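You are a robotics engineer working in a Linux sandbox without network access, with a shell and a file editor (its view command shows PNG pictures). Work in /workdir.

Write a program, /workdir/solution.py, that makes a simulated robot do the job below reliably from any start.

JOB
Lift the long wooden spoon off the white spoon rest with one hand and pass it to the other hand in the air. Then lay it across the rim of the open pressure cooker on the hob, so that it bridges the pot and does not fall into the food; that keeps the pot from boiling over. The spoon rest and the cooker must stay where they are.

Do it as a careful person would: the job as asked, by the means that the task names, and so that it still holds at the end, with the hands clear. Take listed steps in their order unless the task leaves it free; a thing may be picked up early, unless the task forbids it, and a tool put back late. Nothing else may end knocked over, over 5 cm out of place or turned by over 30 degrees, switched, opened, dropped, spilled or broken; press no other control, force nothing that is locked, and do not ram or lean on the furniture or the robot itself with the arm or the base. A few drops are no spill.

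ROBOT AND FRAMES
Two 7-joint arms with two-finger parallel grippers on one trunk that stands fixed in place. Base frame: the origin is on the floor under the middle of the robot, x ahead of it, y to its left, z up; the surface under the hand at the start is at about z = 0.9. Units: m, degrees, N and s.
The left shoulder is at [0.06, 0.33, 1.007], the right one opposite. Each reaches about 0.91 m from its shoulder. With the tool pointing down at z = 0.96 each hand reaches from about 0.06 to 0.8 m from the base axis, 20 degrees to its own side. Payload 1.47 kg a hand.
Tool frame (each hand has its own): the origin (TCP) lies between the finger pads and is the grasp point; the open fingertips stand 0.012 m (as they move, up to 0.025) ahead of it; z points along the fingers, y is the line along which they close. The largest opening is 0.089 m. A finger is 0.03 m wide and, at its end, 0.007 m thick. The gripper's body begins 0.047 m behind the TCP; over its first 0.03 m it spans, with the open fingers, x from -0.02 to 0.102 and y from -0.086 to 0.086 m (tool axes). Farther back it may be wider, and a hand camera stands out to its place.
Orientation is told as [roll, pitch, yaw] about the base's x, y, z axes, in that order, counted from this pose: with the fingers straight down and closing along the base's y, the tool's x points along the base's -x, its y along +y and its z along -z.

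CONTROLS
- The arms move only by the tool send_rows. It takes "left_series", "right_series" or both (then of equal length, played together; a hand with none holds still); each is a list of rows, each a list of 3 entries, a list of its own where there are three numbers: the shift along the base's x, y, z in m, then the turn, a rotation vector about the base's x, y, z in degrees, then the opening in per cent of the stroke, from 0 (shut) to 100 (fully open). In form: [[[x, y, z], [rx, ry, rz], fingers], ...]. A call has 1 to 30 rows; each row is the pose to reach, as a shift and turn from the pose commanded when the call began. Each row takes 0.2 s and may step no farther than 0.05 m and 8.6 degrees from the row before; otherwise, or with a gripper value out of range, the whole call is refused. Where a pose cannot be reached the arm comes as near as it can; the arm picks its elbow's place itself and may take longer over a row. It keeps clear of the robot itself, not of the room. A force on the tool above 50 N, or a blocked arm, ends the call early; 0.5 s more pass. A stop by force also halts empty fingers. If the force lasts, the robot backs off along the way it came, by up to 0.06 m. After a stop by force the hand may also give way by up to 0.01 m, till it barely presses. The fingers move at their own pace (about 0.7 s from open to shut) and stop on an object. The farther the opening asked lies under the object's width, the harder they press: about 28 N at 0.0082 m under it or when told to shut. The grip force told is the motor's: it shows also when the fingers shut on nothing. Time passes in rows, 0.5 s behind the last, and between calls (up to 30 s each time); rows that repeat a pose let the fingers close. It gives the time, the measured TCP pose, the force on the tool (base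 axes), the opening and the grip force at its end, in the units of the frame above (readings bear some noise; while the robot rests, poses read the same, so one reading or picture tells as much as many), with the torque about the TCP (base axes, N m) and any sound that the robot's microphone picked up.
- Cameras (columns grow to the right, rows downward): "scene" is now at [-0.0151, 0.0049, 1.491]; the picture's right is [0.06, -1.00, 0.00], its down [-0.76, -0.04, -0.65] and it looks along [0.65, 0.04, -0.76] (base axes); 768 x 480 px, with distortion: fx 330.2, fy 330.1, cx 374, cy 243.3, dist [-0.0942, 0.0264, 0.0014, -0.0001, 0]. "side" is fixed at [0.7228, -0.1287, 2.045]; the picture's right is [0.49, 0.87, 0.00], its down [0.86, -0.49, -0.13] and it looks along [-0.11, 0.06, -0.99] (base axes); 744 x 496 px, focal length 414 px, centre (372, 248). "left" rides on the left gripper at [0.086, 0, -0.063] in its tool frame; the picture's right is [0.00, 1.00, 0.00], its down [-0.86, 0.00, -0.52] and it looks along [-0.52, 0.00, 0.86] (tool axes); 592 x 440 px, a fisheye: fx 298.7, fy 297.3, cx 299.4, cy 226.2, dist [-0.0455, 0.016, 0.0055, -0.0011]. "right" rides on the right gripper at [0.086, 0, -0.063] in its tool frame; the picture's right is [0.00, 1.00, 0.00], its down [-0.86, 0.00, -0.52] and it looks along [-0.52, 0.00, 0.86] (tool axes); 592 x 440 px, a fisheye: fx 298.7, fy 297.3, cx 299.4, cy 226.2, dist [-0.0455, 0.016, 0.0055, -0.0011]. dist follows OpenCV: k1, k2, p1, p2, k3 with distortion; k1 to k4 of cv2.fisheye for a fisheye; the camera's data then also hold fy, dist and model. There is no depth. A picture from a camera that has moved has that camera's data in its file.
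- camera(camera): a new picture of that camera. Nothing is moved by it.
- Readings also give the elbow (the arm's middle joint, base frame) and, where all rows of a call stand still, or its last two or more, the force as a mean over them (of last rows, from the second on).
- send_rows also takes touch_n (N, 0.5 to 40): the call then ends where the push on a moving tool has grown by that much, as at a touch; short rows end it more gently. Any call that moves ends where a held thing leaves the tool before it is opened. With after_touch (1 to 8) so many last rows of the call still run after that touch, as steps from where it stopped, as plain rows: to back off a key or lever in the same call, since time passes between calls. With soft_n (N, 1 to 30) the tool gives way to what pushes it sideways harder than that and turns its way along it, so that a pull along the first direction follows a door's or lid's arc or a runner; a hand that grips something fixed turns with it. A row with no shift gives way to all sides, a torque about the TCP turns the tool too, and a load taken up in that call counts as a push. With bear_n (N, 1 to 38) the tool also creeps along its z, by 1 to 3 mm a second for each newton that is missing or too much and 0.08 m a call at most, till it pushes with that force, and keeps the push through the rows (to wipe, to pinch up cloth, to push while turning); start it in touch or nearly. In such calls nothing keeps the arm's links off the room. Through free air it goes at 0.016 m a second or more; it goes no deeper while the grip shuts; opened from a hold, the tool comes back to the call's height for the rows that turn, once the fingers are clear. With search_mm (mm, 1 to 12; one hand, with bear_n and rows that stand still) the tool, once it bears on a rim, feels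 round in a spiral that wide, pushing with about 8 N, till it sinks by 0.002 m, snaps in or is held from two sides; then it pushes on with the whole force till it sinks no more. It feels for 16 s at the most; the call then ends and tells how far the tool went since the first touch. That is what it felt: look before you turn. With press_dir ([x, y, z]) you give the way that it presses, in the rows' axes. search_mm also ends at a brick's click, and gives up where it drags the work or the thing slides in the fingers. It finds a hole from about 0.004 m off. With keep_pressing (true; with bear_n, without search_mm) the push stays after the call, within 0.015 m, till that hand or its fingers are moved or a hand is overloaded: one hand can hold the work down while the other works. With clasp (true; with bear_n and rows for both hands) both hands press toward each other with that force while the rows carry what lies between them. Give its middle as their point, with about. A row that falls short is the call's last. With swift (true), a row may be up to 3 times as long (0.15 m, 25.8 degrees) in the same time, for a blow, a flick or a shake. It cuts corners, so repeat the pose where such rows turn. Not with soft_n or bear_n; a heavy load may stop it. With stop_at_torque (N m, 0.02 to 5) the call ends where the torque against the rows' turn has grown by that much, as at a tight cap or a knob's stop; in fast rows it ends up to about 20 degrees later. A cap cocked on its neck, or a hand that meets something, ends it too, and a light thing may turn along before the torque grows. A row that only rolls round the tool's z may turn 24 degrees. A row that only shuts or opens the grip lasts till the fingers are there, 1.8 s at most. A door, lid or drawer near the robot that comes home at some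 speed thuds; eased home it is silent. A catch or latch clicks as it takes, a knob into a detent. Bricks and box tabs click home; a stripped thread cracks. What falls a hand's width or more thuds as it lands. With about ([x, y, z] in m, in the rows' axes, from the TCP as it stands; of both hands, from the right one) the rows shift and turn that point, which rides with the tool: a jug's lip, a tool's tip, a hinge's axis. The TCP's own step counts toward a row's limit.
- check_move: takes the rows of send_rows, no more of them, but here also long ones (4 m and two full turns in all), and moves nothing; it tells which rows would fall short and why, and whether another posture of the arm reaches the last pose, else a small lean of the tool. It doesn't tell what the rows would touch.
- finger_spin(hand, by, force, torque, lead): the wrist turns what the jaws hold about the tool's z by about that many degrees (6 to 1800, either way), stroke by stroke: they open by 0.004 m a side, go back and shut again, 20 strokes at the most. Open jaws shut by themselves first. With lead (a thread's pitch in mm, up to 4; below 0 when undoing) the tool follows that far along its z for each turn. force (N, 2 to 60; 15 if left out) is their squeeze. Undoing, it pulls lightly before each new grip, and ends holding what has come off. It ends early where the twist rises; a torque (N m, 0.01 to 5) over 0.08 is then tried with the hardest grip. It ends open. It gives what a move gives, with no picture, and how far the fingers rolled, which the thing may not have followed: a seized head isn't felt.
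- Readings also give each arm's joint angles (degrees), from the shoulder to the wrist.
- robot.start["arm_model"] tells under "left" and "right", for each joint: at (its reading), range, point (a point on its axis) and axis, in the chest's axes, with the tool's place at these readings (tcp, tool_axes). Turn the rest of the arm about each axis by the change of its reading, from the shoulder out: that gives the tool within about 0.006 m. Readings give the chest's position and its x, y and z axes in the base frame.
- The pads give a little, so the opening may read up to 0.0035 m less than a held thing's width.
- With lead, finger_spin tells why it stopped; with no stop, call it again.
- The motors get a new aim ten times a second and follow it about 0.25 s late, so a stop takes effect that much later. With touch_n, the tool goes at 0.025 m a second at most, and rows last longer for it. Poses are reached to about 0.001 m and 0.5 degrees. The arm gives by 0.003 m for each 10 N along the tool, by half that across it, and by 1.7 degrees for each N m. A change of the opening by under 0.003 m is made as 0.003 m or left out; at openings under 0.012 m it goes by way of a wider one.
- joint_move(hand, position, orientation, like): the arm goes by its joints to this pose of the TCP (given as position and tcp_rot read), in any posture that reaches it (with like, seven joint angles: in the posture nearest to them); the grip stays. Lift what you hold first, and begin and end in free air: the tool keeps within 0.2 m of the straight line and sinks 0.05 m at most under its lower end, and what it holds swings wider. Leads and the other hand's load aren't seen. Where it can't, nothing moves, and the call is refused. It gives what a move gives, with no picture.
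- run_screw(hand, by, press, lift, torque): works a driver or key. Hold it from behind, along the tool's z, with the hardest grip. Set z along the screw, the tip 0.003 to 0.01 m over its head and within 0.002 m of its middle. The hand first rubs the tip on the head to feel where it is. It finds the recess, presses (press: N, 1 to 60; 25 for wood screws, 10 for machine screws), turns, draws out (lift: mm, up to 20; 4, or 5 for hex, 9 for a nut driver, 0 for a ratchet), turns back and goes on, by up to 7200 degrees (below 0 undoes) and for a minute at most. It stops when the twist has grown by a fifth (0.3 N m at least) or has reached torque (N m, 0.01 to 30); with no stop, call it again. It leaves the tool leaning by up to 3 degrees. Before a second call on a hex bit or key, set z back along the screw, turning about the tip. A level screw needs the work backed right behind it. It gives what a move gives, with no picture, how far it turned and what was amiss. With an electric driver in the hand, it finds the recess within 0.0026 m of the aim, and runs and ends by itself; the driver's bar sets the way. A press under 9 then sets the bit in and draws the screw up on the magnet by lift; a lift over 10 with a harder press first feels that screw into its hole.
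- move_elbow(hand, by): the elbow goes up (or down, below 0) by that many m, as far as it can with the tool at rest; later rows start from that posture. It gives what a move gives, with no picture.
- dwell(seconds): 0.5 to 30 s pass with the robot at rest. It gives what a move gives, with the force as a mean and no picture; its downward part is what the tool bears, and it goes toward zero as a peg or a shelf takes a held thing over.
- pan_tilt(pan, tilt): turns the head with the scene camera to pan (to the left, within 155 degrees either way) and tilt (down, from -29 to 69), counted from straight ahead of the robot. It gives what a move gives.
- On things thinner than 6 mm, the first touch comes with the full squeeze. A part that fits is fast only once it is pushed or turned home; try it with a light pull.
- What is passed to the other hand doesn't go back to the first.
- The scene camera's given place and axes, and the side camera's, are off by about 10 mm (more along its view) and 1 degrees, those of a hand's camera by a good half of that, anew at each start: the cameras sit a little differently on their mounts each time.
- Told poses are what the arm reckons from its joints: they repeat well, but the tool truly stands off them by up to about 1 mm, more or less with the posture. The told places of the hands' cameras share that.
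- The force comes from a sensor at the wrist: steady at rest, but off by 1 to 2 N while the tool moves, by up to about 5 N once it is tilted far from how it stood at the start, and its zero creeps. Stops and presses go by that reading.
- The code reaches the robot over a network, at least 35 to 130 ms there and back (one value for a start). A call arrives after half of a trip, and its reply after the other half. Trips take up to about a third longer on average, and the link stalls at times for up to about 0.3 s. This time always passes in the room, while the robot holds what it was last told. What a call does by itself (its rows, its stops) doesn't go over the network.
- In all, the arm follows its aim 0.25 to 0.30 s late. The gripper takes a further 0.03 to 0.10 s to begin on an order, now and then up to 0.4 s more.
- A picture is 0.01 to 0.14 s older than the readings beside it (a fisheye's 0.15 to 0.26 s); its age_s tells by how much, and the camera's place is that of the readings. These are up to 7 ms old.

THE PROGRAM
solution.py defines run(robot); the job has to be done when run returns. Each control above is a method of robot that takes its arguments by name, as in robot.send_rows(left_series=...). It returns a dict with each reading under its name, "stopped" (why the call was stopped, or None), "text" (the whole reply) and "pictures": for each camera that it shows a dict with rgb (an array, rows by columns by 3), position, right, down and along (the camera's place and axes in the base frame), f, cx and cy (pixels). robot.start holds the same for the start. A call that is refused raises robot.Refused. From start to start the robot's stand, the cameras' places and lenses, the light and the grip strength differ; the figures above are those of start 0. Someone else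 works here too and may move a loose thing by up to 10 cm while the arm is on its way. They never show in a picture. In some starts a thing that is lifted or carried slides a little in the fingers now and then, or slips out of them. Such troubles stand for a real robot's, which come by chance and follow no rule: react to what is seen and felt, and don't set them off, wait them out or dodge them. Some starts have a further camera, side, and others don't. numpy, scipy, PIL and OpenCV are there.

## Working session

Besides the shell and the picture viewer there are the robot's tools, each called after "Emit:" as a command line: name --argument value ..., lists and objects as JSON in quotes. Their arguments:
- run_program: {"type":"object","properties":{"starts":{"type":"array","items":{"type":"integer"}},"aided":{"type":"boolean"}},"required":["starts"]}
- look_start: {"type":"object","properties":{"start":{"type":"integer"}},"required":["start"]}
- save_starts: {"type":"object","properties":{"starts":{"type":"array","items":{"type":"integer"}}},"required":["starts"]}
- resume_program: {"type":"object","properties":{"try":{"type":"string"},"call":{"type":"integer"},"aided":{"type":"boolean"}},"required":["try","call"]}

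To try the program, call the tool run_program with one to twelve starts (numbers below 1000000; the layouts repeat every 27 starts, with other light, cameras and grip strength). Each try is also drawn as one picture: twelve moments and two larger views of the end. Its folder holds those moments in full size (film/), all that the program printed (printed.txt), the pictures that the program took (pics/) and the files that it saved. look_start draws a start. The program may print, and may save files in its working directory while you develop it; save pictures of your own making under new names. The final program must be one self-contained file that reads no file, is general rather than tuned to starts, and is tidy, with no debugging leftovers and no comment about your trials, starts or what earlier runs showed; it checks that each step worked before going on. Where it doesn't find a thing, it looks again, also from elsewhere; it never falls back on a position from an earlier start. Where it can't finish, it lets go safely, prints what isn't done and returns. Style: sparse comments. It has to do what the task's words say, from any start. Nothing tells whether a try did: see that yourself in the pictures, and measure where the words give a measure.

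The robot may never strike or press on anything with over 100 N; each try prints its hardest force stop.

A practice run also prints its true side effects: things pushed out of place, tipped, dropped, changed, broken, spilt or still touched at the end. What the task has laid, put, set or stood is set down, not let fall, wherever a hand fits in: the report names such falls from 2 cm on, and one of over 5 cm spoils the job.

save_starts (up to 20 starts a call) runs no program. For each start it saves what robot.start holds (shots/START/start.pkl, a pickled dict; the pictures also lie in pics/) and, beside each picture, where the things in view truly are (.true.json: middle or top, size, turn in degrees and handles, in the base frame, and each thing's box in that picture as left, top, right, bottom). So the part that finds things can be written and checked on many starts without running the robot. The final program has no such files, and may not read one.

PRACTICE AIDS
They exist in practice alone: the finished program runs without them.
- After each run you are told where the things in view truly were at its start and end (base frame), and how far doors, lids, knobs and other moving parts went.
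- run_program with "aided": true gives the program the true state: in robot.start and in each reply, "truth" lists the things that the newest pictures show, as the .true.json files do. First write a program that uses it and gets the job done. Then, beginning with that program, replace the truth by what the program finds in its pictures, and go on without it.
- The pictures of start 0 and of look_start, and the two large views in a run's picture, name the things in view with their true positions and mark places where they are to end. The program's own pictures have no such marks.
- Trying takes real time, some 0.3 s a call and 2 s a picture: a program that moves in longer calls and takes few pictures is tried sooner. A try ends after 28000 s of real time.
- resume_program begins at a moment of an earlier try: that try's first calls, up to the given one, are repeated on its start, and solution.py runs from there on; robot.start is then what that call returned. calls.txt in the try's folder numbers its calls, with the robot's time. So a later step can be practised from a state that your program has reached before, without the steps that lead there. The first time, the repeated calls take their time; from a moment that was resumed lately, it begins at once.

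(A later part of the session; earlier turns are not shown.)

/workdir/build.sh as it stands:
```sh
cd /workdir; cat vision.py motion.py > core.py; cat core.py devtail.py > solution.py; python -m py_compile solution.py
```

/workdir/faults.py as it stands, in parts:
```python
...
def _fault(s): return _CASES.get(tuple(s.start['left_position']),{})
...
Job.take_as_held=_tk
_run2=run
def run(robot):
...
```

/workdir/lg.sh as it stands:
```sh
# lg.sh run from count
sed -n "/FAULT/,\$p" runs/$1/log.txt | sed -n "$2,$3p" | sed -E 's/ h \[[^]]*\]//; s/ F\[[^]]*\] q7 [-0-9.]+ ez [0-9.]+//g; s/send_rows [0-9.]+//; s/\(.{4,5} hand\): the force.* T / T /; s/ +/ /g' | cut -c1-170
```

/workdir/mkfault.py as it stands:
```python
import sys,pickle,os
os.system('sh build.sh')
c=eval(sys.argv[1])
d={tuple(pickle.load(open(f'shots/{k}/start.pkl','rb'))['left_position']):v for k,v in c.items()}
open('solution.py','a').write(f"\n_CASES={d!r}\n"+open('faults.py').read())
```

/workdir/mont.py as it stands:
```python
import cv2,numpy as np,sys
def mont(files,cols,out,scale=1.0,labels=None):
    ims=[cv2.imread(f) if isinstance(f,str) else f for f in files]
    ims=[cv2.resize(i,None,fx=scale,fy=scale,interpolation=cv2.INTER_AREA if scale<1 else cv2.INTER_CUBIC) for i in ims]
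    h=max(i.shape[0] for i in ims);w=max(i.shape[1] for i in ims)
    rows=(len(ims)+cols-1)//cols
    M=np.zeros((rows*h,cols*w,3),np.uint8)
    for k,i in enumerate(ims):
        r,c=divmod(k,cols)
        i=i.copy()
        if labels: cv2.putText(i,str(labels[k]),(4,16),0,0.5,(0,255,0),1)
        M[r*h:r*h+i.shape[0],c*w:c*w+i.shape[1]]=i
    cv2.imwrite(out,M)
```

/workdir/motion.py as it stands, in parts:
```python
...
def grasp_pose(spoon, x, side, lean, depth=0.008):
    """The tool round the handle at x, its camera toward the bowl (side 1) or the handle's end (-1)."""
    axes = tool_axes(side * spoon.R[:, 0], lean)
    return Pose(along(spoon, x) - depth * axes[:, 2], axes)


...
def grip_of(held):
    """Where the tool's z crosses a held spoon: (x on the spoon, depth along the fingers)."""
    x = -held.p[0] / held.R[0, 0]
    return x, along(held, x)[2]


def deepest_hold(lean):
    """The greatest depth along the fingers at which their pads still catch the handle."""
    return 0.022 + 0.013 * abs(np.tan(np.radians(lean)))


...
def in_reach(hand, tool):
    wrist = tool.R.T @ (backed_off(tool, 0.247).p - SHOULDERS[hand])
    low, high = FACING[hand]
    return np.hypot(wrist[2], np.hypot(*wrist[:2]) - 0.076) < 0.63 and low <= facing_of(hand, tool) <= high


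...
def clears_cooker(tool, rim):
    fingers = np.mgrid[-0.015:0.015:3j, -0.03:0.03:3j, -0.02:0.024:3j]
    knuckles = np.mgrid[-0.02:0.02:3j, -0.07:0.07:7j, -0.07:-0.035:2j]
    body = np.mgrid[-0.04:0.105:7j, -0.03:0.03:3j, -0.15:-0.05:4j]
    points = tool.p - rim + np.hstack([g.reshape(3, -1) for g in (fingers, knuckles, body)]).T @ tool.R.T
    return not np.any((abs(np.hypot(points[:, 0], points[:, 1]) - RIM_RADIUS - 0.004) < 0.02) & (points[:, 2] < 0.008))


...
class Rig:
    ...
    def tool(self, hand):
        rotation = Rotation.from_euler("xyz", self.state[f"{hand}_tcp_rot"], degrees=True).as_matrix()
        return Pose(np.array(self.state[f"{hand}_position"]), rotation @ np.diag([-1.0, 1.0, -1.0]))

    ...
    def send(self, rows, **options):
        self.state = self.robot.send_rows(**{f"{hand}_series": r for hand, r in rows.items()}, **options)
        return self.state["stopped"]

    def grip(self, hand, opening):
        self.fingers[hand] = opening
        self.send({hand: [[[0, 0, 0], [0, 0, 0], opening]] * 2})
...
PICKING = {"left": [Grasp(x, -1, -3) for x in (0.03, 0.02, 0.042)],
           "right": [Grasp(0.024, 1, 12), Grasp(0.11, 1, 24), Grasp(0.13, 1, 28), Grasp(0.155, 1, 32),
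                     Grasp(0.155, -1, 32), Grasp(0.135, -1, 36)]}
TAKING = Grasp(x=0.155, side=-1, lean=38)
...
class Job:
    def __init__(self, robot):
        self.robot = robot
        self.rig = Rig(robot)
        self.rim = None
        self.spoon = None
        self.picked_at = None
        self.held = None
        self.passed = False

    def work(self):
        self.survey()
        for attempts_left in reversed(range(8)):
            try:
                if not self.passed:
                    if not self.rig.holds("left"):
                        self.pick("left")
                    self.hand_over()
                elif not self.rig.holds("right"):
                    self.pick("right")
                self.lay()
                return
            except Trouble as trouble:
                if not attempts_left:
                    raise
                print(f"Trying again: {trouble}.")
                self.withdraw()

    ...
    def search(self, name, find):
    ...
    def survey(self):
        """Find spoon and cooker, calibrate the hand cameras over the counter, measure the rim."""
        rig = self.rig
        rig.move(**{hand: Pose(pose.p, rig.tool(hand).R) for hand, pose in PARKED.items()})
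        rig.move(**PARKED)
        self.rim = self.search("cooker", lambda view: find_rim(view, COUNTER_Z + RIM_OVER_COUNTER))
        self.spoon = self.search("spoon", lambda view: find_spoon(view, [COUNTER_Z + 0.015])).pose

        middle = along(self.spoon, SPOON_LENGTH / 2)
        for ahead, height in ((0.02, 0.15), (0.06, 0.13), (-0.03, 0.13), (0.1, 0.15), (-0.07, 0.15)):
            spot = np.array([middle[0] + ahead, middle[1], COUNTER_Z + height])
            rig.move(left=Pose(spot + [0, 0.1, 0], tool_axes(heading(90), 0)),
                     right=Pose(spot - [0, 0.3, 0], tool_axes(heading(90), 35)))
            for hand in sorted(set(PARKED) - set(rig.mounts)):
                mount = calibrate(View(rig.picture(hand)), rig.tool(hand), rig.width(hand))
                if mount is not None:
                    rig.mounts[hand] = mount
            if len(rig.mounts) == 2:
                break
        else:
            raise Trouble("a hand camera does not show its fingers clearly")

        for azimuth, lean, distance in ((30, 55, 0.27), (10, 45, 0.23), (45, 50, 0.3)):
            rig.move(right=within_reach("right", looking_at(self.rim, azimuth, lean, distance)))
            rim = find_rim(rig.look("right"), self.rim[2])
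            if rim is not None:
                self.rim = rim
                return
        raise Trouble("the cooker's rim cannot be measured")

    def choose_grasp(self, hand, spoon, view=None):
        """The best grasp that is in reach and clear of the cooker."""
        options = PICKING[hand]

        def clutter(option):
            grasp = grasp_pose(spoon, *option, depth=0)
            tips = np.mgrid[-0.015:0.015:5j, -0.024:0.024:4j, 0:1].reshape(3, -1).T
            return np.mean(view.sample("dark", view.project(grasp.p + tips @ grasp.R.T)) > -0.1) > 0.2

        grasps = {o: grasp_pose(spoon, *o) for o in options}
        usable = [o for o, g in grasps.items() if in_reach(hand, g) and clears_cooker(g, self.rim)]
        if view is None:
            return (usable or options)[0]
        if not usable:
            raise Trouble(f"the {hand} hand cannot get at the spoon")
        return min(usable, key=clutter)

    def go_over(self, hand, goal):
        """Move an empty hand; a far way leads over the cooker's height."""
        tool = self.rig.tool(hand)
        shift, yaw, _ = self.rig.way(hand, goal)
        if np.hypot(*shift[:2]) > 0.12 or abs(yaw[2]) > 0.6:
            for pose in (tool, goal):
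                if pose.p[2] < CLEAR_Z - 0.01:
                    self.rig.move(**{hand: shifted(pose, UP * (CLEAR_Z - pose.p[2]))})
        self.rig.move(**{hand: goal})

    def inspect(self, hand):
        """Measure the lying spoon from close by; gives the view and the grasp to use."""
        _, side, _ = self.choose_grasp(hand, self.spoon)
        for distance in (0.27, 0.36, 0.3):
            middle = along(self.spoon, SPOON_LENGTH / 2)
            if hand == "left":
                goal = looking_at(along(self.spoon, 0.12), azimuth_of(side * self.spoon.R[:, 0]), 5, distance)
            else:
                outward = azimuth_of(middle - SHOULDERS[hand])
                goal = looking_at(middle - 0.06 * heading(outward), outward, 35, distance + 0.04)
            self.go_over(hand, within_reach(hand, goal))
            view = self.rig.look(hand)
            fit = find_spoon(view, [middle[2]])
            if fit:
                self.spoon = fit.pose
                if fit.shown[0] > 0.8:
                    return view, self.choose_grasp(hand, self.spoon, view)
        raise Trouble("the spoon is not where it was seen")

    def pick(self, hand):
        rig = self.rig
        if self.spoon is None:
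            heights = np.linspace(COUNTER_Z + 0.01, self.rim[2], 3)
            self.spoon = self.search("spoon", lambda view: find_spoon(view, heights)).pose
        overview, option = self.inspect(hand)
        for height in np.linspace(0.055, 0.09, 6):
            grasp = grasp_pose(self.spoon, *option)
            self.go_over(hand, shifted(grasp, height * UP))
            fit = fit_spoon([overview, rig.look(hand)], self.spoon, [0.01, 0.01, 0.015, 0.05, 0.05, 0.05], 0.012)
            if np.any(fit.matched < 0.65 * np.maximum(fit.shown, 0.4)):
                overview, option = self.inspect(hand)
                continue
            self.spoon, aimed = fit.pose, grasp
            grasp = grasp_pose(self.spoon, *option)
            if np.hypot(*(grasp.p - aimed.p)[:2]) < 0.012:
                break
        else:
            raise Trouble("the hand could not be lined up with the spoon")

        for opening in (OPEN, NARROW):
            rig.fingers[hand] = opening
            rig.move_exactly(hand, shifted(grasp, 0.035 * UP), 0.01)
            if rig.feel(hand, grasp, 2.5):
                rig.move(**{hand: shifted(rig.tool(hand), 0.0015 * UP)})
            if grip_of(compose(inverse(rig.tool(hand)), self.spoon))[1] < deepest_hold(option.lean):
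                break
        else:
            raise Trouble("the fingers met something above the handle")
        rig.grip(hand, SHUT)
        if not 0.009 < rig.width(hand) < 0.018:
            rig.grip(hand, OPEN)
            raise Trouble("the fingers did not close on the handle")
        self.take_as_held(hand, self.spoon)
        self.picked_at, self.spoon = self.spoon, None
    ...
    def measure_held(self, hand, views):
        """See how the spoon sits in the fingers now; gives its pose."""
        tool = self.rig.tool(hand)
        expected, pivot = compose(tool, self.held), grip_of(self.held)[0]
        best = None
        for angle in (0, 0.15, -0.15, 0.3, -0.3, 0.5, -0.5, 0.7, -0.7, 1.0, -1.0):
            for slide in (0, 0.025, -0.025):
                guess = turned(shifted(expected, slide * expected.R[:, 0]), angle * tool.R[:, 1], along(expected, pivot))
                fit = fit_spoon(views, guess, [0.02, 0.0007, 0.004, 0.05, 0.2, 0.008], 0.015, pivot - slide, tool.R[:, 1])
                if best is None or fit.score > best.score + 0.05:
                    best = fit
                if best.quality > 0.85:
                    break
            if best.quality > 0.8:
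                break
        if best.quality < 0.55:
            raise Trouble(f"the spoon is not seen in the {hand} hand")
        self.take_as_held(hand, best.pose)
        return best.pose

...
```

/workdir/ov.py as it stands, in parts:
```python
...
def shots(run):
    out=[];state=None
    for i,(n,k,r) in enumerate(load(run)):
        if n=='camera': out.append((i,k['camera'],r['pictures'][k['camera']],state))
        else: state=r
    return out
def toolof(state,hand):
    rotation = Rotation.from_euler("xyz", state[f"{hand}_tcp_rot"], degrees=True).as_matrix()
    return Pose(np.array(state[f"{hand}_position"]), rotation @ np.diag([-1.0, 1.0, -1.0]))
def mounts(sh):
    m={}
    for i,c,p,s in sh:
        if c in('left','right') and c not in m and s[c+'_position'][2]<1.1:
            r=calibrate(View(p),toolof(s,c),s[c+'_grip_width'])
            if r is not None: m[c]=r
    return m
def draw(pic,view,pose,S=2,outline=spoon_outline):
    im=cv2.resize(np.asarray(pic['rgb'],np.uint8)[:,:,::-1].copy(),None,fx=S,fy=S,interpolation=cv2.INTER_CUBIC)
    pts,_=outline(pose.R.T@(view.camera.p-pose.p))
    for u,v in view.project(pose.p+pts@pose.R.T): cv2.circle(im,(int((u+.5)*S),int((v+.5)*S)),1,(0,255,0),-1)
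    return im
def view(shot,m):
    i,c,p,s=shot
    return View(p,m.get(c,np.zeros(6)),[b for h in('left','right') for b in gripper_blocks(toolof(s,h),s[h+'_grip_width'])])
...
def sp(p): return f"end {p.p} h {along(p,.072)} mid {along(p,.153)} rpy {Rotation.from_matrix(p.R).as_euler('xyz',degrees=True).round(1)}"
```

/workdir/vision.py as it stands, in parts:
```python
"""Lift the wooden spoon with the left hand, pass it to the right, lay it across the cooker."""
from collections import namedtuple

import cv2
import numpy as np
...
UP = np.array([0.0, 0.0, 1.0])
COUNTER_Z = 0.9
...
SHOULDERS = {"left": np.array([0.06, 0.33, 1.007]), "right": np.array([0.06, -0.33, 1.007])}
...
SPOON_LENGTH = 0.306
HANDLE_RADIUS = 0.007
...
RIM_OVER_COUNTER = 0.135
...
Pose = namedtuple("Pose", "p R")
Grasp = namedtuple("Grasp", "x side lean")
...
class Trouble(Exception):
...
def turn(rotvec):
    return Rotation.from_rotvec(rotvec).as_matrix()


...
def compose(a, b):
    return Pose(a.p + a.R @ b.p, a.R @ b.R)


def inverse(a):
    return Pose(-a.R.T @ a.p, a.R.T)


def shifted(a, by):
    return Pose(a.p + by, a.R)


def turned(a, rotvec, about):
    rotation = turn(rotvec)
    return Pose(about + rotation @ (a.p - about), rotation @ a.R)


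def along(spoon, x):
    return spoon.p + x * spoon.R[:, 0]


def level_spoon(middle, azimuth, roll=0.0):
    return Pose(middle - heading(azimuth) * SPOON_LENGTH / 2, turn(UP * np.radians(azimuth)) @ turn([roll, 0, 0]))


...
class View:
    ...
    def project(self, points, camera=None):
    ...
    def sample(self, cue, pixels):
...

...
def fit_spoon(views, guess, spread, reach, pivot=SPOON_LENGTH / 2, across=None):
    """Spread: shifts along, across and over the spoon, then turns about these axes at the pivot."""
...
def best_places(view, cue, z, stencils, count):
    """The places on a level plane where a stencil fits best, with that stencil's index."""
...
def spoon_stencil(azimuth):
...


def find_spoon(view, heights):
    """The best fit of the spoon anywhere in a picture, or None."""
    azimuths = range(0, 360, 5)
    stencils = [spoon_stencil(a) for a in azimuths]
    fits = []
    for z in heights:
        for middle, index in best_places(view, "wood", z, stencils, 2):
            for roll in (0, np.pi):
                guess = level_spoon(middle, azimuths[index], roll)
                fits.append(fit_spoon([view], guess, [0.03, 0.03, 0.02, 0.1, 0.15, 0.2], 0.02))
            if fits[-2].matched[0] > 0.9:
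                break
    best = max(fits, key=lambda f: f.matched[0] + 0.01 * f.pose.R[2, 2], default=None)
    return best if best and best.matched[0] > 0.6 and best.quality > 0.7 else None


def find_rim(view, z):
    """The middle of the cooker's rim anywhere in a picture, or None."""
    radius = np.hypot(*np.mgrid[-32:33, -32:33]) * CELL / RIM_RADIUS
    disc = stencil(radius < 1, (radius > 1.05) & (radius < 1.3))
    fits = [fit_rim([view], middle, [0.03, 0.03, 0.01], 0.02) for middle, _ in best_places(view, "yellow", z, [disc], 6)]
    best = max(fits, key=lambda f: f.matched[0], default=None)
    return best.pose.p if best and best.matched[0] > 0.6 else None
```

View /workdir/v/m1.png

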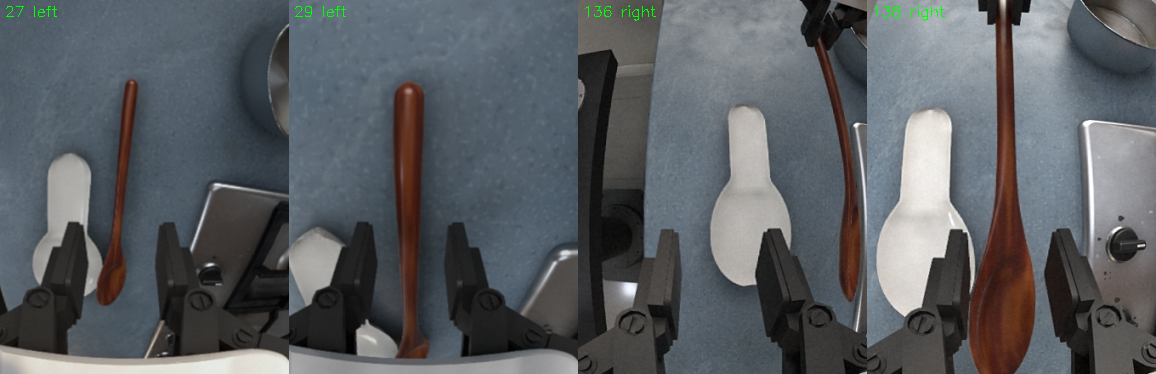

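```bash
cd /workdir && python - <<'E'
s=open('vision.py').read()
a=s.index("    fits = []\n    for z in heights:");b=s.index("def find_rim(")
s=s[:a]+'''    places = [place for z in heights for place in best_places(view, "wood", z, stencils, 2)]
    best = None
    for flip, roll, (middle, index) in product((0, 180), (0, 45, -45, 180, 90, -90, 135, -135), places):
        guess = level_spoon(middle, azimuths[index] + flip, np.radians(roll))
        fit = fit_spoon([view], guess, [0.03, 0.03, 0.02, 0.2, 0.15, 0.2], 0.02)
        if fit.matched[0] > 0.6 and fit.quality > (best.quality + 0.02 if best else 0.7):
            best = fit
            if best.quality > 0.93:
                break
    return best


'''+s[b:]
s=s.replace("from collections import namedtuple\n","from collections import namedtuple\nfrom itertools import product\n")
open('vision.py','w').write(s)

s=open('motion.py').read()
a=s.index("        tool = self.rig.tool(hand)\n        expected, pivot");b=s.index("        if best.quality < 0.55:")
s=s[:a]+'''        best = fit_held(views, self.rig.tool(hand), self.held)
'''+s[b:]
s=s.replace('''def deepest_hold(lean):''','''def fit_held(views, tool, held):
    """Fit a spoon that may have slid, swung or rolled between the jaws."""
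    changes = [(0, 0, 0), *(sign * np.array(change) for change in (
        (0.012, 0, 0), (0, 0.15, 0), (0.03, 0, 0), (0, 0.35, 0), (0, 0.6, 0), (0, 0.9, 0), (0, 0, 0.7)) for sign in (1, -1))]
    best = None
    for slide, swing, roll in changes * 2:
        pivot = grip_of(held)[0]
        spoon = compose(tool, compose(held, Pose(np.array([slide, 0, 0]), turn([roll, 0, 0]))))
        guess = turned(spoon, swing * tool.R[:, 1], along(spoon, pivot - slide))
        fit = fit_spoon(views, guess, [0.02, 0.0007, 0.004, 0.1, 0.2, 0.01], 0.015, pivot - slide, tool.R[:, 1])
        if best is None or fit.score > best.score + 0.05:
            best, held = fit, compose(inverse(tool), fit.pose) if fit.quality > 0.55 else held
        if best.quality > 0.85:
            break
    return best


def deepest_hold(lean):''')
s=s.replace('''            if grip_of(compose(inverse(rig.tool(hand)), self.spoon))[1] < deepest_hold(option.lean):
                break''','''            if grip_of(compose(inverse(rig.tool(hand)), self.spoon))[1] < deepest_hold(option.lean):
                break''')
s=s.replace('''            self.spoon, aimed = fit.pose, grasp
''','''            sunk = COUNTER_Z + HANDLE_RADIUS - along(fit.pose, option.x)[2]
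            self.spoon, aimed = shifted(fit.pose, max(sunk, 0) * UP), grasp
''')
s=s.replace("[0.01, 0.01, 0.015, 0.05, 0.05, 0.05]","[0.015, 0.01, 0.015, 0.15, 0.05, 0.05]")
open('motion.py','w').write(s)
E
sh build.sh
cat > t_held.py <<'E'
from ov import *
import time,sys
def tr(s):
    t=[t for t in s['truth'] if t['name']=='wooden spoon'][0];return t['centre'],t['tilt']
if 'a' in sys.argv:
    sh=shots('011_start2');m=mounts(sh);d={s[0]:s for s in sh}
    va,vb=view(d[27],m),view(d[29],m);t=time.time()
    f=find_spoon(va,[0.904]);print(sp(f.pose),f.quality,time.time()-t)
    g=fit_spoon([va,vb],f.pose,[0.015, 0.01, 0.015, 0.15, 0.05, 0.05],0.012);print(sp(g.pose),g.quality,tr(d[27][3]))
    sh=shots('010_start4');m=mounts(sh);d={s[0]:s for s in sh};T=toolof(d[37][3],'right');t=time.time()
    f=fit_held([view(d[37],m),view(d[38],m)],T,compose(inverse(T),level_spoon(np.array([0.691,-0.157,1.08]),-144)));print(sp(f.pose),f.quality,tr(d[37][3]),time.time()-t)
rng=np.random.default_rng(0)
for run in ('009_start11','009_start29','009_start30','009_start31'):
    sh=shots(run);m=mounts(sh);d={s[0]:s for s in sh}
    for hand,i in(('left',21),('right',32),('right',37)):
        T=toolof(d[i][3],hand);V=[view(d[i],m),view(d[i+1],m)]
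        t=[t for t in d[i][3]['truth'] if t['name']=='wooden spoon'][0]
        S=level_spoon(np.array(t['centre'])-[0,0,.001],t['yaw'])
        S=fit_held(V,T,compose(inverse(T),S));q0=S.quality;S=S.pose
        e=[]
        for k in range(8):
            pv=along(S,grip_of(compose(inverse(T),S))[0])
            G=shifted(turned(S,rng.uniform(-.6,.6)*T.R[:,1],pv),rng.uniform(-.006,.006)*T.R[:,2]);G=shifted(G,rng.uniform(-.025,.025)*G.R[:,0])
            f=fit_held(V,T,compose(inverse(T),G))
            e.append(max(np.linalg.norm(along(f.pose,x)-along(S,x)) for x in(0.05,0.25)))
        print(run,hand,(1000*(along(S,.153)-t['centre'])).round(1),Rotation.from_matrix(S.R).as_euler('xyz',degrees=True)[:2].round(1),round(q0,2),(1000*np.array(e)).round(0))
E
python t_held.py a
```

```text
end [0.4869 0.2958 0.9099] h [0.4887 0.2238 0.911 ] mid [0.4908 0.1429 0.9123] rpy [-39.2  -0.9 -88.6] 0.9477611940298507 0.28127193450927734
end [0.4865 0.2957 0.9083] h [0.4884 0.2238 0.9101] mid [0.4906 0.1428 0.9121] rpy [-44.9  -1.4 -88.4] 0.9918032786885247 ([0.491, 0.142, 0.912], 43)
end [ 0.8303 -0.0527  1.0559] h [ 0.773  -0.0954  1.0647] mid [ 0.7086 -0.1435  1.0745] rpy [  42.2   -7.  -143.3] 0.8566028225806452 ([0.711, -0.144, 1.073], 76) 0.5818400382995605
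009_start11 left [ 0.   0.4 -1.4] [ 2.  -0.4] 0.91 [1. 5. 1. 2. 1. 3. 1. 3.]
009_start11 right [-1.2 -0.8  1. ] [-0.9  0.2] 0.94 [1. 1. 1. 1. 0. 1. 1. 2.]
009_start11 right [ 1.1  1.2 -0.2] [-0.5 -0.2] 0.84 [1. 1. 1. 1. 1. 1. 1. 1.]
009_start29 left [ 0.5  0.3 -1.3] [2.9 0. ] 0.95 [1. 1. 4. 1. 1. 1. 3. 1.]
009_start29 right [1.2 0.6 0.7] [-3.2 -0.2] 0.79 [2. 1. 2. 1. 1. 1. 1. 1.]
009_start29 right [1.5 1.1 0.1] [-1.4 -0.3] 0.93 [0. 0. 1. 0. 1. 0. 1. 1.]
009_start30 left [ 0.   0.3 -1.6] [ 3.7 -0.3] 0.96 [1. 1. 1. 1. 1. 0. 2. 2.]
009_start30 right [-0.2 -0.7 -1.9] [-0.8 -0. ] 0.92 [1. 2. 0. 0. 1. 1. 1. 1.]
009_start30 right [ 1.1  0.6 -2.2] [0.3 0.2] 0.83 [1. 0. 2. 1. 0. 0. 0. 0.]
009_start31 left [-0.3  0.6 -1.4] [ 1.7 -0.9] 0.98 [0. 2. 2. 1. 1. 1. 1. 1.]
009_start31 right [-2.9 -1.  -0.4] [ 0. -0.] 0.9 [1. 1. 3. 1. 2. 1. 1. 1.]
009_start31 right [-1.   0.1 -0.3] [-0.1 -0. ] 0.8 [0. 1. 0. 1. 1. 2. 2. 1.]
```

```bash
cd /workdir && python - <<'E'
s=open('motion.py').read()
s=s.replace('''        self.survey()
        for attempts_left in reversed(range(8)):
            try:
                if not self.passed:''','''        for attempts_left in reversed(range(10)):
            try:
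                if not self.surveyed:
                    self.survey()
                if not self.passed:''')
s=s.replace("        self.passed = False\n","        self.surveyed = False\n        self.passed = False\n")
s=s.replace('''                break
        else:
            raise Trouble("a hand camera does not show its fingers clearly")
''','''                break
''')
s=s.replace('''                self.rim = rim
                return''','''                self.rim, self.surveyed = rim, True
                return''')
s=s.replace('''        self.state = self.robot.send_rows(**{f"{hand}_series": r for hand, r in rows.items()}, **options)
''','''        try:
            self.state = self.robot.send_rows(**{f"{hand}_series": r for hand, r in rows.items()}, **options)
        except self.robot.Refused as refusal:
            raise Trouble(f"a move was refused: {refusal}") from refusal
''')
open('motion.py','w').write(s)
E
python mkfault.py "{2:{'drop':('left','present',1,0.6)},0:{'drop':('right','lay',2,1.0)},3:{'drop':('right','lay',2,0.25)},4:{'drop':('right','lay',2,0.45)}}"
```

```text
(no output)
```

Emit:
run_program --starts '[2,0,3,4]' --aided true

```text
start 2: the program ran to its end; ended at 89 s after 58 calls; force stops 0; side effects: none; picture: runs/012_start2/film.png
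truly, at the start (base frame, m): wooden spoon middle [0.429, 0.139, 0.917], turned -90.0 degrees; pressure cooker middle [0.727, -0.236, 0.989], turned -105.0 degrees; spoon rest middle [0.43, 0.1, 0.914], turned -90.0 degrees; front left burner knob middle [0.631, 0.065, 0.921], turned to 0.0 degrees (shut 0.0, open 165.0); back left burner knob middle [0.631, -0.023, 0.921], turned to 0.0 degrees (shut 0.0, open 165.0); front right burner knob middle [0.631, -0.199, 0.921], turned to 0.0 degrees (shut 0.0, open 165.0); back right burner knob middle [0.631, -0.111, 0.921], turned to 0.0 degrees (shut 0.0, open 165.0); top pan unit pan drawer middle [0.538, 0.15, 0.78], slid to 0.0 (shut 0.0, open 0.475)
truly, at the end (base frame, m): wooden spoon middle [0.747, -0.149, 1.042], turned -145.0 degrees; pressure cooker middle [0.727, -0.236, 0.989], turned -105.0 degrees; whistle weight middle [0.45, -0.57, 0.973], turned -90.0 degrees; kitchen scale tare button middle [0.354, 0.595, 0.919], slid to -0.0 (shut 0.0, open 0.002); pressure cooker lid middle [0.45, -0.656, 0.938], turned -90.0 degrees; kitchen scale middle [0.44, 0.65, 0.909], turned -90.0 degrees; milk pan middle [0.675, 0.41, 0.949], turned 82.0 degrees; front right burner knob middle [0.631, -0.199, 0.921], turned to 0.0 degrees (shut 0.0, open 165.0); spoon rest middle [0.433, 0.1, 0.914], turned -91.0 degrees
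truly, parts that move: front left burner knob turns from 0 (shut) to 165 (open) degrees: 0 at the start, 0 to 0 on the way, 0 at the end; back left burner knob turns from 0 (shut) to 165 (open) degrees: 0 at the start, 0 to 0 on the way, 0 at the end; front right burner knob turns from 0 (shut) to 165 (open) degrees: 0 at the start, 0 to 0 on the way, 0 at the end; back right burner knob turns from 0 (shut) to 165 (open) degrees: 0 at the start, 0 to 0 on the way, 0 at the end; top pan unit pan drawer slides from 0 (shut) to 475 (open) mm: 0 at the start, 0 to 0 on the way, 0 at the end; kitchen scale tare button slides from 0 (shut) to 2 (open) mm: -0 at the start, -0 to -0 on the way, -0 at the end; top drawer unit drawer slides from 0 (shut) to 475 (open) mm: 0 at the start, 0 to 0 on the way, 0 at the end; store unit drawer slides from 0 (shut) to 475 (open) mm: 0 at the start, 0 to 0 on the way, 0 at the end
Trying again: the spoon slipped out of the left hand.
Done: the spoon was passed from hand to hand and bridges the cooker.

start 0: the program ran to its end; ended at 147 s after 78 calls; force stops 0; side effects: none; picture: runs/012_start0/film.png
truly, at the start (base frame, m): wooden spoon middle [0.479, 0.139, 0.917], turned -90.0 degrees; pressure cooker middle [0.777, -0.236, 0.989], turned -105.0 degrees; spoon rest middle [0.48, 0.1, 0.914], turned -90.0 degrees; front left burner knob middle [0.681, 0.065, 0.921], turned to 0.0 degrees (shut 0.0, open 165.0); back left burner knob middle [0.681, -0.023, 0.921], turned to 0.0 degrees (shut 0.0, open 165.0)
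truly, at the end (base frame, m): wooden spoon middle [0.797, -0.148, 1.042], turned -146.0 degrees; pressure cooker middle [0.777, -0.236, 0.989], turned -105.0 degrees; whistle weight middle [0.5, -0.57, 0.973], turned -90.0 degrees; kitchen scale tare button middle [0.404, 0.595, 0.919], slid to -0.0 (shut 0.0, open 0.002); pressure cooker lid middle [0.5, -0.656, 0.938], turned -90.0 degrees; kitchen scale middle [0.49, 0.65, 0.909], turned -90.0 degrees; milk pan middle [0.725, 0.41, 0.949], turned 82.0 degrees
truly, parts that move: front left burner knob turns from 0 (shut) to 165 (open) degrees: 0 at the start, 0 to 0 on the way, 0 at the end; back left burner knob turns from 0 (shut) to 165 (open) degrees: 0 at the start, 0 to 0 on the way, 0 at the end; kitchen scale tare button slides from 0 (shut) to 2 (open) mm: -0 at the start, -0 to -0 on the way, -0 at the end; front right burner knob turns from 0 (shut) to 165 (open) degrees: 0 at the start, 0 to 0 on the way, 0 at the end; back right burner knob turns from 0 (shut) to 165 (open) degrees: 0 at the start, 0 to 0 on the way, 0 at the end; top pan unit pan drawer slides from 0 (shut) to 475 (open) mm: 0 at the start, 0 to 0 on the way, 0 at the end; top drawer unit drawer slides from 0 (shut) to 475 (open) mm: 0 at the start, 0 to 0 on the way, 0 at the end; store unit drawer slides from 0 (shut) to 475 (open) mm: 0 at the start, 0 to 0 on the way, 0 at the end
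Trying again: the spoon slipped out of the right hand.
Trying again: the right hand cannot get at the spoon.
Trying again: the right hand cannot get at the spoon.
Trying again: the right hand cannot get at the spoon.
Trying again: the right hand cannot get at the spoon.
Trying again: the right hand cannot get at the spoon.
Trying again: the right hand cannot get at the spoon.
Trying again: the right hand cannot get at the spoon.
Trying again: the right hand cannot get at the spoon.
Not done: laying the spoon across the cooker (the right hand cannot get at the spoon).

start 3: the program ran to its end; ended at 89 s after 60 calls; force stops 0; side effects: none; picture: runs/012_start3/film.png
truly, at the start (base frame, m): wooden spoon middle [0.479, 0.139, 0.917], turned -90.0 degrees; pressure cooker middle [0.777, -0.236, 0.989], turned -105.0 degrees; spoon rest middle [0.48, 0.1, 0.914], turned -90.0 degrees; front left burner knob middle [0.681, 0.065, 0.921], turned to 0.0 degrees (shut 0.0, open 165.0)
truly, at the end (base frame, m): wooden spoon middle [0.801, -0.149, 1.042], turned -146.0 degrees; pressure cooker middle [0.777, -0.236, 0.989], turned -105.0 degrees; whistle weight middle [0.5, -0.57, 0.973], turned -90.0 degrees; kitchen scale tare button middle [0.404, 0.595, 0.919], slid to -0.0 (shut 0.0, open 0.002); pressure cooker lid middle [0.5, -0.656, 0.938], turned -90.0 degrees; kitchen scale middle [0.49, 0.65, 0.909], turned -90.0 degrees; milk pan middle [0.725, 0.41, 0.949], turned 82.0 degrees
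truly, parts that move: front left burner knob turns from 0 (shut) to 165 (open) degrees: 0 at the start, 0 to 0 on the way, 0 at the end; kitchen scale tare button slides from 0 (shut) to 2 (open) mm: -0 at the start, -0 to -0 on the way, -0 at the end; front right burner knob turns from 0 (shut) to 165 (open) degrees: 0 at the start, 0 to 0 on the way, 0 at the end; back right burner knob turns from 0 (shut) to 165 (open) degrees: 0 at the start, 0 to 0 on the way, 0 at the end; back left burner knob turns from 0 (shut) to 165 (open) degrees: 0 at the start, 0 to 0 on the way, 0 at the end; top pan unit pan drawer slides from 0 (shut) to 475 (open) mm: 0 at the start, 0 to 0 on the way, 0 at the end; top drawer unit drawer slides from 0 (shut) to 475 (open) mm: 0 at the start, 0 to 0 on the way, 0 at the end; store unit drawer slides from 0 (shut) to 475 (open) mm: 0 at the start, 0 to 0 on the way, 0 at the end
Trying again: the spoon slipped out of the right hand.
Done: the spoon was passed from hand to hand and bridges the cooker.

start 4: the program ran to its end; ended at 94 s after 67 calls; force stops 0; side effects: none; picture: runs/012_start4/film.png
truly, at the start (base frame, m): wooden spoon middle [0.379, 0.139, 0.917], turned -90.0 degrees; pressure cooker middle [0.677, -0.236, 0.989], turned -105.0 degrees; spoon rest middle [0.38, 0.1, 0.914], turned -90.0 degrees; back right burner knob middle [0.581, -0.111, 0.921], turned to 0.0 degrees (shut 0.0, open 165.0); front right burner knob middle [0.581, -0.199, 0.921], turned to 0.0 degrees (shut 0.0, open 165.0); back left burner knob middle [0.581, -0.023, 0.921], turned to 0.0 degrees (shut 0.0, open 165.0); front left burner knob middle [0.581, 0.065, 0.921], turned to 0.0 degrees (shut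 0.0, open 165.0)
truly, at the end (base frame, m): wooden spoon middle [0.704, -0.151, 1.042], turned -143.0 degrees; pressure cooker middle [0.677, -0.236, 0.989], turned -105.0 degrees; whistle weight middle [0.4, -0.57, 0.973], turned -90.0 degrees; pressure cooker lid middle [0.4, -0.656, 0.938], turned -90.0 degrees; kitchen scale tare button middle [0.304, 0.595, 0.919], slid to -0.0 (shut 0.0, open 0.002); milk pan middle [0.625, 0.41, 0.949], turned 82.0 degrees; kitchen scale middle [0.39, 0.65, 0.909], turned -90.0 degrees; front right burner knob middle [0.581, -0.199, 0.921], turned to 0.0 degrees (shut 0.0, open 165.0); top drawer unit drawer middle [0.488, -0.35, 0.78], slid to 0.0 (shut 0.0, open 0.475); spoon rest middle [0.38, 0.1, 0.914], turned -90.0 degrees
truly, parts that move: back right burner knob turns from 0 (shut) to 165 (open) degrees: 0 at the start, 0 to 0 on the way, 0 at the end; front right burner knob turns from 0 (shut) to 165 (open) degrees: 0 at the start, 0 to 0 on the way, 0 at the end; back left burner knob turns from 0 (shut) to 165 (open) degrees: 0 at the start, 0 to 0 on the way, 0 at the end; front left burner knob turns from 0 (shut) to 165 (open) degrees: 0 at the start, 0 to 0 on the way, 0 at the end; kitchen scale tare button slides from 0 (shut) to 2 (open) mm: -0 at the start, -0 to -0 on the way, -0 at the end; top drawer unit drawer slides from 0 (shut) to 475 (open) mm: 0 at the start, 0 to 0 on the way, 0 at the end; top pan unit pan drawer slides from 0 (shut) to 475 (open) mm: 0 at the start, 0 to 0 on the way, 0 at the end; store unit drawer slides from 0 (shut) to 475 (open) mm: 0 at the start, 0 to 0 on the way, 0 at the end
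Trying again: the spoon slipped out of the right hand.
Done: the spoon was passed from hand to hand and bridges the cooker.
```

```bash
cd /workdir && python - <<'E'
s=open('motion.py').read()
s=s.replace("Grasp(0.155, -1, 32), Grasp(0.135, -1, 36)]}","Grasp(0.155, -1, 32), Grasp(0.135, -1, 36), Grasp(0.155, 1, 42), Grasp(0.155, -1, 42)]}")
s=s.replace("if in_reach(hand, g) and clears_cooker(g, self.rim)]","if in_reach(hand, shifted(g, 0.035 * UP)) and clears_cooker(g, self.rim)]")
open('motion.py','w').write(s)
s=open('faults.py').read()
s=s.replace("_run2=run","""_lp=Job.laying_pose
def _lay(self):
    f=_fault(self.robot);keep=SHOULDERS['right']
    SHOULDERS['right']=keep-[f.get('far',0),0,0]
    try: return _lp(self)
    finally: SHOULDERS['right']=keep
Job.laying_pose=_lay
_run2=run""")
open('faults.py','w').write(s)
E
python mkfault.py "{0:{'drop':('right','lay',2,1.0)},3:{'far':0.07},6:{'far':0.3}}"
```

```text
(no output)
```

Emit:
run_program --starts '[0,3,6]' --aided true

```text
start 0: the program ran to its end; ended at 137 s after 72 calls; force stops 0; side effects: none; picture: runs/013_start0/film.png
truly, at the start (base frame, m): wooden spoon middle [0.479, 0.139, 0.917], turned -90.0 degrees; pressure cooker middle [0.777, -0.236, 0.989], turned -105.0 degrees; spoon rest middle [0.48, 0.1, 0.914], turned -90.0 degrees; front left burner knob middle [0.681, 0.065, 0.921], turned to 0.0 degrees (shut 0.0, open 165.0); back left burner knob middle [0.681, -0.023, 0.921], turned to 0.0 degrees (shut 0.0, open 165.0)
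truly, at the end (base frame, m): wooden spoon middle [0.798, -0.149, 1.042], turned -147.0 degrees; pressure cooker middle [0.777, -0.236, 0.989], turned -105.0 degrees; whistle weight middle [0.5, -0.57, 0.973], turned -90.0 degrees; kitchen scale tare button middle [0.404, 0.595, 0.919], slid to -0.0 (shut 0.0, open 0.002); pressure cooker lid middle [0.5, -0.656, 0.938], turned -90.0 degrees; kitchen scale middle [0.49, 0.65, 0.909], turned -90.0 degrees; milk pan middle [0.725, 0.41, 0.949], turned 82.0 degrees
truly, parts that move: front left burner knob turns from 0 (shut) to 165 (open) degrees: 0 at the start, 0 to 0 on the way, 0 at the end; back left burner knob turns from 0 (shut) to 165 (open) degrees: 0 at the start, 0 to 0 on the way, 0 at the end; kitchen scale tare button slides from 0 (shut) to 2 (open) mm: -0 at the start, -0 to -0 on the way, -0 at the end; front right burner knob turns from 0 (shut) to 165 (open) degrees: 0 at the start, 0 to 0 on the way, 0 at the end; back right burner knob turns from 0 (shut) to 165 (open) degrees: 0 at the start, 0 to 0 on the way, 0 at the end; top pan unit pan drawer slides from 0 (shut) to 475 (open) mm: 0 at the start, 0 to 0 on the way, 0 at the end; top drawer unit drawer slides from 0 (shut) to 475 (open) mm: 0 at the start, 0 to 0 on the way, 0 at the end; store unit drawer slides from 0 (shut) to 475 (open) mm: 0 at the start, 0 to 0 on the way, 0 at the end
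Trying again: the spoon slipped out of the right hand.
Trying again: the right hand cannot get at the spoon.
Trying again: the right hand cannot get at the spoon.
Trying again: the right hand cannot get at the spoon.
Trying again: the right hand cannot get at the spoon.
Trying again: the right hand cannot get at the spoon.
Trying again: the right hand cannot get at the spoon.
Trying again: the right hand cannot get at the spoon.
Trying again: the right hand cannot get at the spoon.
Not done: laying the spoon across the cooker (the right hand cannot get at the spoon).

start 3: the program ran to its end; ended at 67 s after 51 calls; force stops 0; side effects: none; picture: runs/013_start3/film.png
truly, at the start (base frame, m): wooden spoon middle [0.479, 0.139, 0.917], turned -90.0 degrees; pressure cooker middle [0.777, -0.236, 0.989], turned -105.0 degrees; spoon rest middle [0.48, 0.1, 0.914], turned -90.0 degrees; front left burner knob middle [0.681, 0.065, 0.921], turned to 0.0 degrees (shut 0.0, open 165.0)
truly, at the end (base frame, m): wooden spoon middle [0.788, -0.155, 1.042], turned -147.0 degrees; pressure cooker middle [0.777, -0.236, 0.989], turned -105.0 degrees; whistle weight middle [0.5, -0.57, 0.973], turned -90.0 degrees; kitchen scale tare button middle [0.404, 0.595, 0.919], slid to -0.0 (shut 0.0, open 0.002); pressure cooker lid middle [0.5, -0.656, 0.938], turned -90.0 degrees; kitchen scale middle [0.49, 0.65, 0.909], turned -90.0 degrees; milk pan middle [0.725, 0.41, 0.949], turned 82.0 degrees
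truly, parts that move: front left burner knob turns from 0 (shut) to 165 (open) degrees: 0 at the start, 0 to 0 on the way, 0 at the end; kitchen scale tare button slides from 0 (shut) to 2 (open) mm: -0 at the start, -0 to -0 on the way, -0 at the end; front right burner knob turns from 0 (shut) to 165 (open) degrees: 0 at the start, 0 to 0 on the way, 0 at the end; back right burner knob turns from 0 (shut) to 165 (open) degrees: 0 at the start, 0 to 0 on the way, 0 at the end; back left burner knob turns from 0 (shut) to 165 (open) degrees: 0 at the start, 0 to 0 on the way, 0 at the end; top pan unit pan drawer slides from 0 (shut) to 475 (open) mm: 0 at the start, 0 to 0 on the way, 0 at the end; top drawer unit drawer slides from 0 (shut) to 475 (open) mm: 0 at the start, 0 to 0 on the way, 0 at the end; store unit drawer slides from 0 (shut) to 475 (open) mm: 0 at the start, 0 to 0 on the way, 0 at the end
Done: the spoon was passed from hand to hand and bridges the cooker.

start 6: the program ran to its end; ended at 67 s after 47 calls; force stops 0; side effects: none; picture: runs/013_start6/film.png
truly, at the start (base frame, m): wooden spoon middle [0.479, 0.139, 0.917], turned -90.0 degrees; pressure cooker middle [0.777, -0.236, 0.989], turned -105.0 degrees; spoon rest middle [0.48, 0.1, 0.914], turned -90.0 degrees
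truly, at the end (base frame, m): wooden spoon middle [0.476, 0.141, 0.917], turned -92.0 degrees; pressure cooker middle [0.777, -0.236, 0.989], turned -105.0 degrees; whistle weight middle [0.5, -0.57, 0.973], turned -90.0 degrees; kitchen scale tare button middle [0.404, 0.595, 0.919], slid to -0.0 (shut 0.0, open 0.002); pressure cooker lid middle [0.5, -0.656, 0.938], turned -90.0 degrees; kitchen scale middle [0.49, 0.65, 0.909], turned -90.0 degrees; milk pan middle [0.725, 0.41, 0.949], turned 82.0 degrees
truly, parts that move: kitchen scale tare button slides from 0 (shut) to 2 (open) mm: -0 at the start, -0 to -0 on the way, -0 at the end; front right burner knob turns from 0 (shut) to 165 (open) degrees: 0 at the start, 0 to 0 on the way, 0 at the end; back right burner knob turns from 0 (shut) to 165 (open) degrees: 0 at the start, 0 to 0 on the way, 0 at the end; back left burner knob turns from 0 (shut) to 165 (open) degrees: 0 at the start, 0 to 0 on the way, 0 at the end; front left burner knob turns from 0 (shut) to 165 (open) degrees: 0 at the start, 0 to 0 on the way, 0 at the end; top pan unit pan drawer slides from 0 (shut) to 475 (open) mm: 0 at the start, 0 to 0 on the way, 0 at the end; top drawer unit drawer slides from 0 (shut) to 475 (open) mm: 0 at the start, 0 to 0 on the way, 0 at the end; store unit drawer slides from 0 (shut) to 475 (open) mm: 0 at the start, 0 to 0 on the way, 0 at the end
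Trying again: the cooker is out of reach.
Trying again: the cooker is out of reach.
Trying again: the cooker is out of reach.
Trying again: the cooker is out of reach.
Trying again: the cooker is out of reach.
Trying again: the cooker is out of reach.
Trying again: the cooker is out of reach.
Trying again: the cooker is out of reach.
Trying again: the cooker is out of reach.
Not done: laying the spoon across the cooker (the cooker is out of reach).
```

```bash
cd /workdir && sh lg.sh 013_start0 5 9 | cut -c1-160; python - <<'E'
from ov import *
rim=np.array([0.798,-0.149,1.036])
for z in (1.041,1.02):
  S=level_spoon(np.array([0.798,-0.149,z]),-147)
  print([(in_reach('right',shifted(grasp_pose(S,*o),0.035*UP)),clears_cooker(grasp_pose(S,*o),rim)) for o in PICKING['right']][4:])
E
```

```text
34 withdraw<work l [0.3792, 0.4203, 1.1998] [0.1, 0.1, -89.9] r [0.3799, -0.4206, 1.2005] [0.1, 10.0, -119.8] w 0.0353 0.036 T [0.798, -0.149, 1.042] -147.0 0 [
 search<pick find_spoon end [ 1.0767 -0.1136 0.9252] mid [ 0.9611 -0.2135 0.9165] rpy [ 9.1 3.3 -139.2] [1.] [1.] q 1.00
36 go_over<inspect r [0.824, -0.2316, 1.1243] [0.0, 35.2, -172.7] w 0.0353 0.036 T [0.798, -0.149, 1.042] -147.0 0 [0.866, -0.105, 1.041]
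 inspect<pick find_spoon end [0.9688 0.0239 0.9231] mid [ 0.8368 -0.0533 0.9181] rpy [-106.4 1.9 -149.7] [0.8] [0.84] q 0.95
38 withdraw<work l [0.3804, 0.4202, 1.1999] [0.1, 0.1, -89.9] r [0.3803, -0.4201, 1.1994] [0.0, 9.9, -120.2] w 0.0353 0.036 T [0.798, -0.149, 1.042] -147.0 0 [0
[(np.True_, True), (np.True_, True), (np.False_, True), (np.True_, True)]
[(np.True_, True), (np.True_, True), (np.False_, False), (np.True_, False)]
```

```bash
cd /workdir && python - <<'E'
s=open('vision.py').read()
a=s.index("def find_spoon(");b=s.index("def find_rim(")
s=s[:a]+'''def find_spoon(view):
    """The best fit of the spoon anywhere in a picture, or None."""
    azimuths = range(0, 360, 5)
    stencils = [spoon_stencil(a) for a in azimuths]
    heights = COUNTER_Z + 0.012 + np.linspace(0, RIM_OVER_COUNTER, 4)
    places = [place for z in heights for place in best_places(view, "wood", z, stencils, 2)]
    beyond_ends = np.array([[-0.008], [-0.016], [-0.03], [SPOON_LENGTH + 0.01]])
    best, bar = None, 0.7
    for flip, roll, (middle, index) in product((0, 180), (0, 45, -45, 180, 90, -90, 135, -135), places):
        guess = level_spoon(middle, azimuths[index] + flip, np.radians(roll))
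        fit = fit_spoon([view], guess, [0.03, 0.03, 0.02, 0.2, 0.15, 0.2], 0.02)
        merit = fit.quality - 0.5 * view.sample("wood", view.project(along(fit.pose, beyond_ends))).mean()
        if fit.matched[0] > 0.6 and merit > bar:
            best, bar = fit, merit + 0.02
            if merit > 0.93:
                break
    return best


'''+s[b:]
open('vision.py','w').write(s)
s=open('motion.py').read()
s=s.replace('self.search("spoon", lambda view: find_spoon(view, [COUNTER_Z + 0.015])).pose','self.search("spoon", find_spoon).pose')
s=s.replace('''            heights = np.linspace(COUNTER_Z + 0.01, self.rim[2], 3)
            self.spoon = self.search("spoon", lambda view: find_spoon(view, heights)).pose''','''            self.spoon = self.search("spoon", find_spoon).pose''')
s=s.replace("find_spoon(view, [middle[2]])","find_spoon(view)")
open('motion.py','w').write(s)
E
sh build.sh
cat > t_find.py <<'E'
from ov import *
import glob,time,os
from multiprocessing import Pool
def one(run):
    cv2.setNumThreads(1)
    sh=shots(run);m=mounts(sh);L=open(f'runs/{run}/log.txt').read().split('\n');out=[]
    ins=[int(l.split()[0])+1 for l in L if 'go_over<inspect' in l]
    sel=[s for s in sh if (s[1]=='scene' and s[0]>4) or s[0] in ins][:4]
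    for s in sel:
        t=[t for t in s[3].get('truth',[]) if t['name']=='wooden spoon']
        if not t: continue
        t0=time.time();f=find_spoon(view(s,m))
        out.append(f"{s[1][0]}:"+('None' if f is None else f"{1000*np.linalg.norm(along(f.pose,.153)-t[0]['centre']):.0f}/{f.quality:.2f}")+(f"({time.time()-t0:.0f}s)" if time.time()-t0>2.5 else ''))
    return run[1:3]+'.'+run[9:]+' '+' '.join(out)
runs=[os.path.basename(r) for r in sorted(glob.glob('runs/00[79]_*')+glob.glob('runs/01[0-3]_*'))]
with Pool(4) as p: print(' | '.join(p.map(one,runs)))
E
OMP_NUM_THREADS=1 python t_find.py
```

```text
07.10 s:6/0.98 l:4/0.99 | 07.11 s:13/1.00 l:4/1.00 l:3/1.00 l:2/1.00 | 07.12 s:24/0.98 l:5/1.00 | 07.13 s:8/1.00 l:4/1.00 | 07.14 s:7/0.99 l:3/1.00 | 07.15 s:13/0.99 l:4/1.00 s:13/0.98 l:3/1.00 | 07.16 s:20/0.99 l:4/1.00 | 07.17 s:13/0.99 l:2/1.00 | 07.18 s:34/1.00 l:4/1.00 | 07.19 s:14/0.98 l:2/1.00 | 07.8 s:21/1.00 l:3/1.00 | 07.9 s:21/0.99 l:5/0.98 | 09.11 s:14/1.00 l:3/1.00 | 09.29 s:13/0.99 l:3/0.97 | 09.30 s:11/1.00 l:6/1.00 | 09.31 s:12/1.00 l:2/1.00 | 10.0 s:21/1.00 l:3/1.00 s:21/1.00 l:3/1.00 | 10.1 s:23/0.99 l:2/0.99 s:23/0.99 l:3/0.99 | 10.2 s:9/1.00 l:2/1.00 s:9/1.00 r:5/0.97 | 10.3 s:22/1.00 l:3/1.00 s:10/1.00 r:2/1.00 | 10.4 s:21/0.99 l:2/1.00 | 10.5 s:16/0.99 l:3/1.00 l:3/0.98 | 11.0 s:21/1.00 l:2/1.00 s:21/1.00 r:3/1.00 | 11.1 s:23/0.99 l:1/0.99 | 11.2 s:9/1.00 l:2/1.00 s:9/0.99 l:7/1.00 | 11.3 s:21/1.00 l:2/1.00 s:17/1.00 r:2/1.00 | 11.6 s:8/1.00 l:3/1.00 s:7/1.00 l:3/1.00 | 12.0 s:21/1.00 l:3/1.00 s:53/1.00 r:120/0.94(3s) | 12.2 s:9/1.00 l:3/1.00 s:47/0.95 l:4/0.97 | 12.3 s:22/1.00 l:3/1.00 s:8/1.00 r:2/1.00 | 12.4 s:21/0.99 l:3/1.00 s:16/0.99 r:9/0.99 | 13.0 s:20/1.00 l:2/1.00 s:144/0.99 r:119/0.94(3s) | 13.3 s:21/1.00 l:2/1.00 | 13.6 s:8/1.00 l:2/1.00
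```

```bash
cd /workdir && python - <<'E'
from ov import *
from mont import mont
sh=shots('013_start0');m=mounts(sh);d={s[0]:s for s in sh};ims=[]
v=view(d[35],m);f=find_spoon(v);print(sp(f.pose));im=draw(d[35][2],v,f.pose,4)[380:760,1560:2060];ims.append(im)
v=view(d[37],m);f=find_spoon(v);print(sp(f.pose));ims.append(draw(d[37][2],v,f.pose,1)[60:,:500])
mont(ims,2,'v/m1.png',0.9)
E
```

```text
end [ 1.0163 -0.0785  0.9746] h [ 0.9654 -0.1287  0.9663] mid [ 0.9082 -0.1853  0.957 ] rpy [   6.     6.6 -135.4]
end [0.9581 0.002  0.9556] h [ 0.8977 -0.0372  0.953 ] mid [ 0.8298 -0.0812  0.95  ] rpy [  75.6    2.1 -147. ]
```

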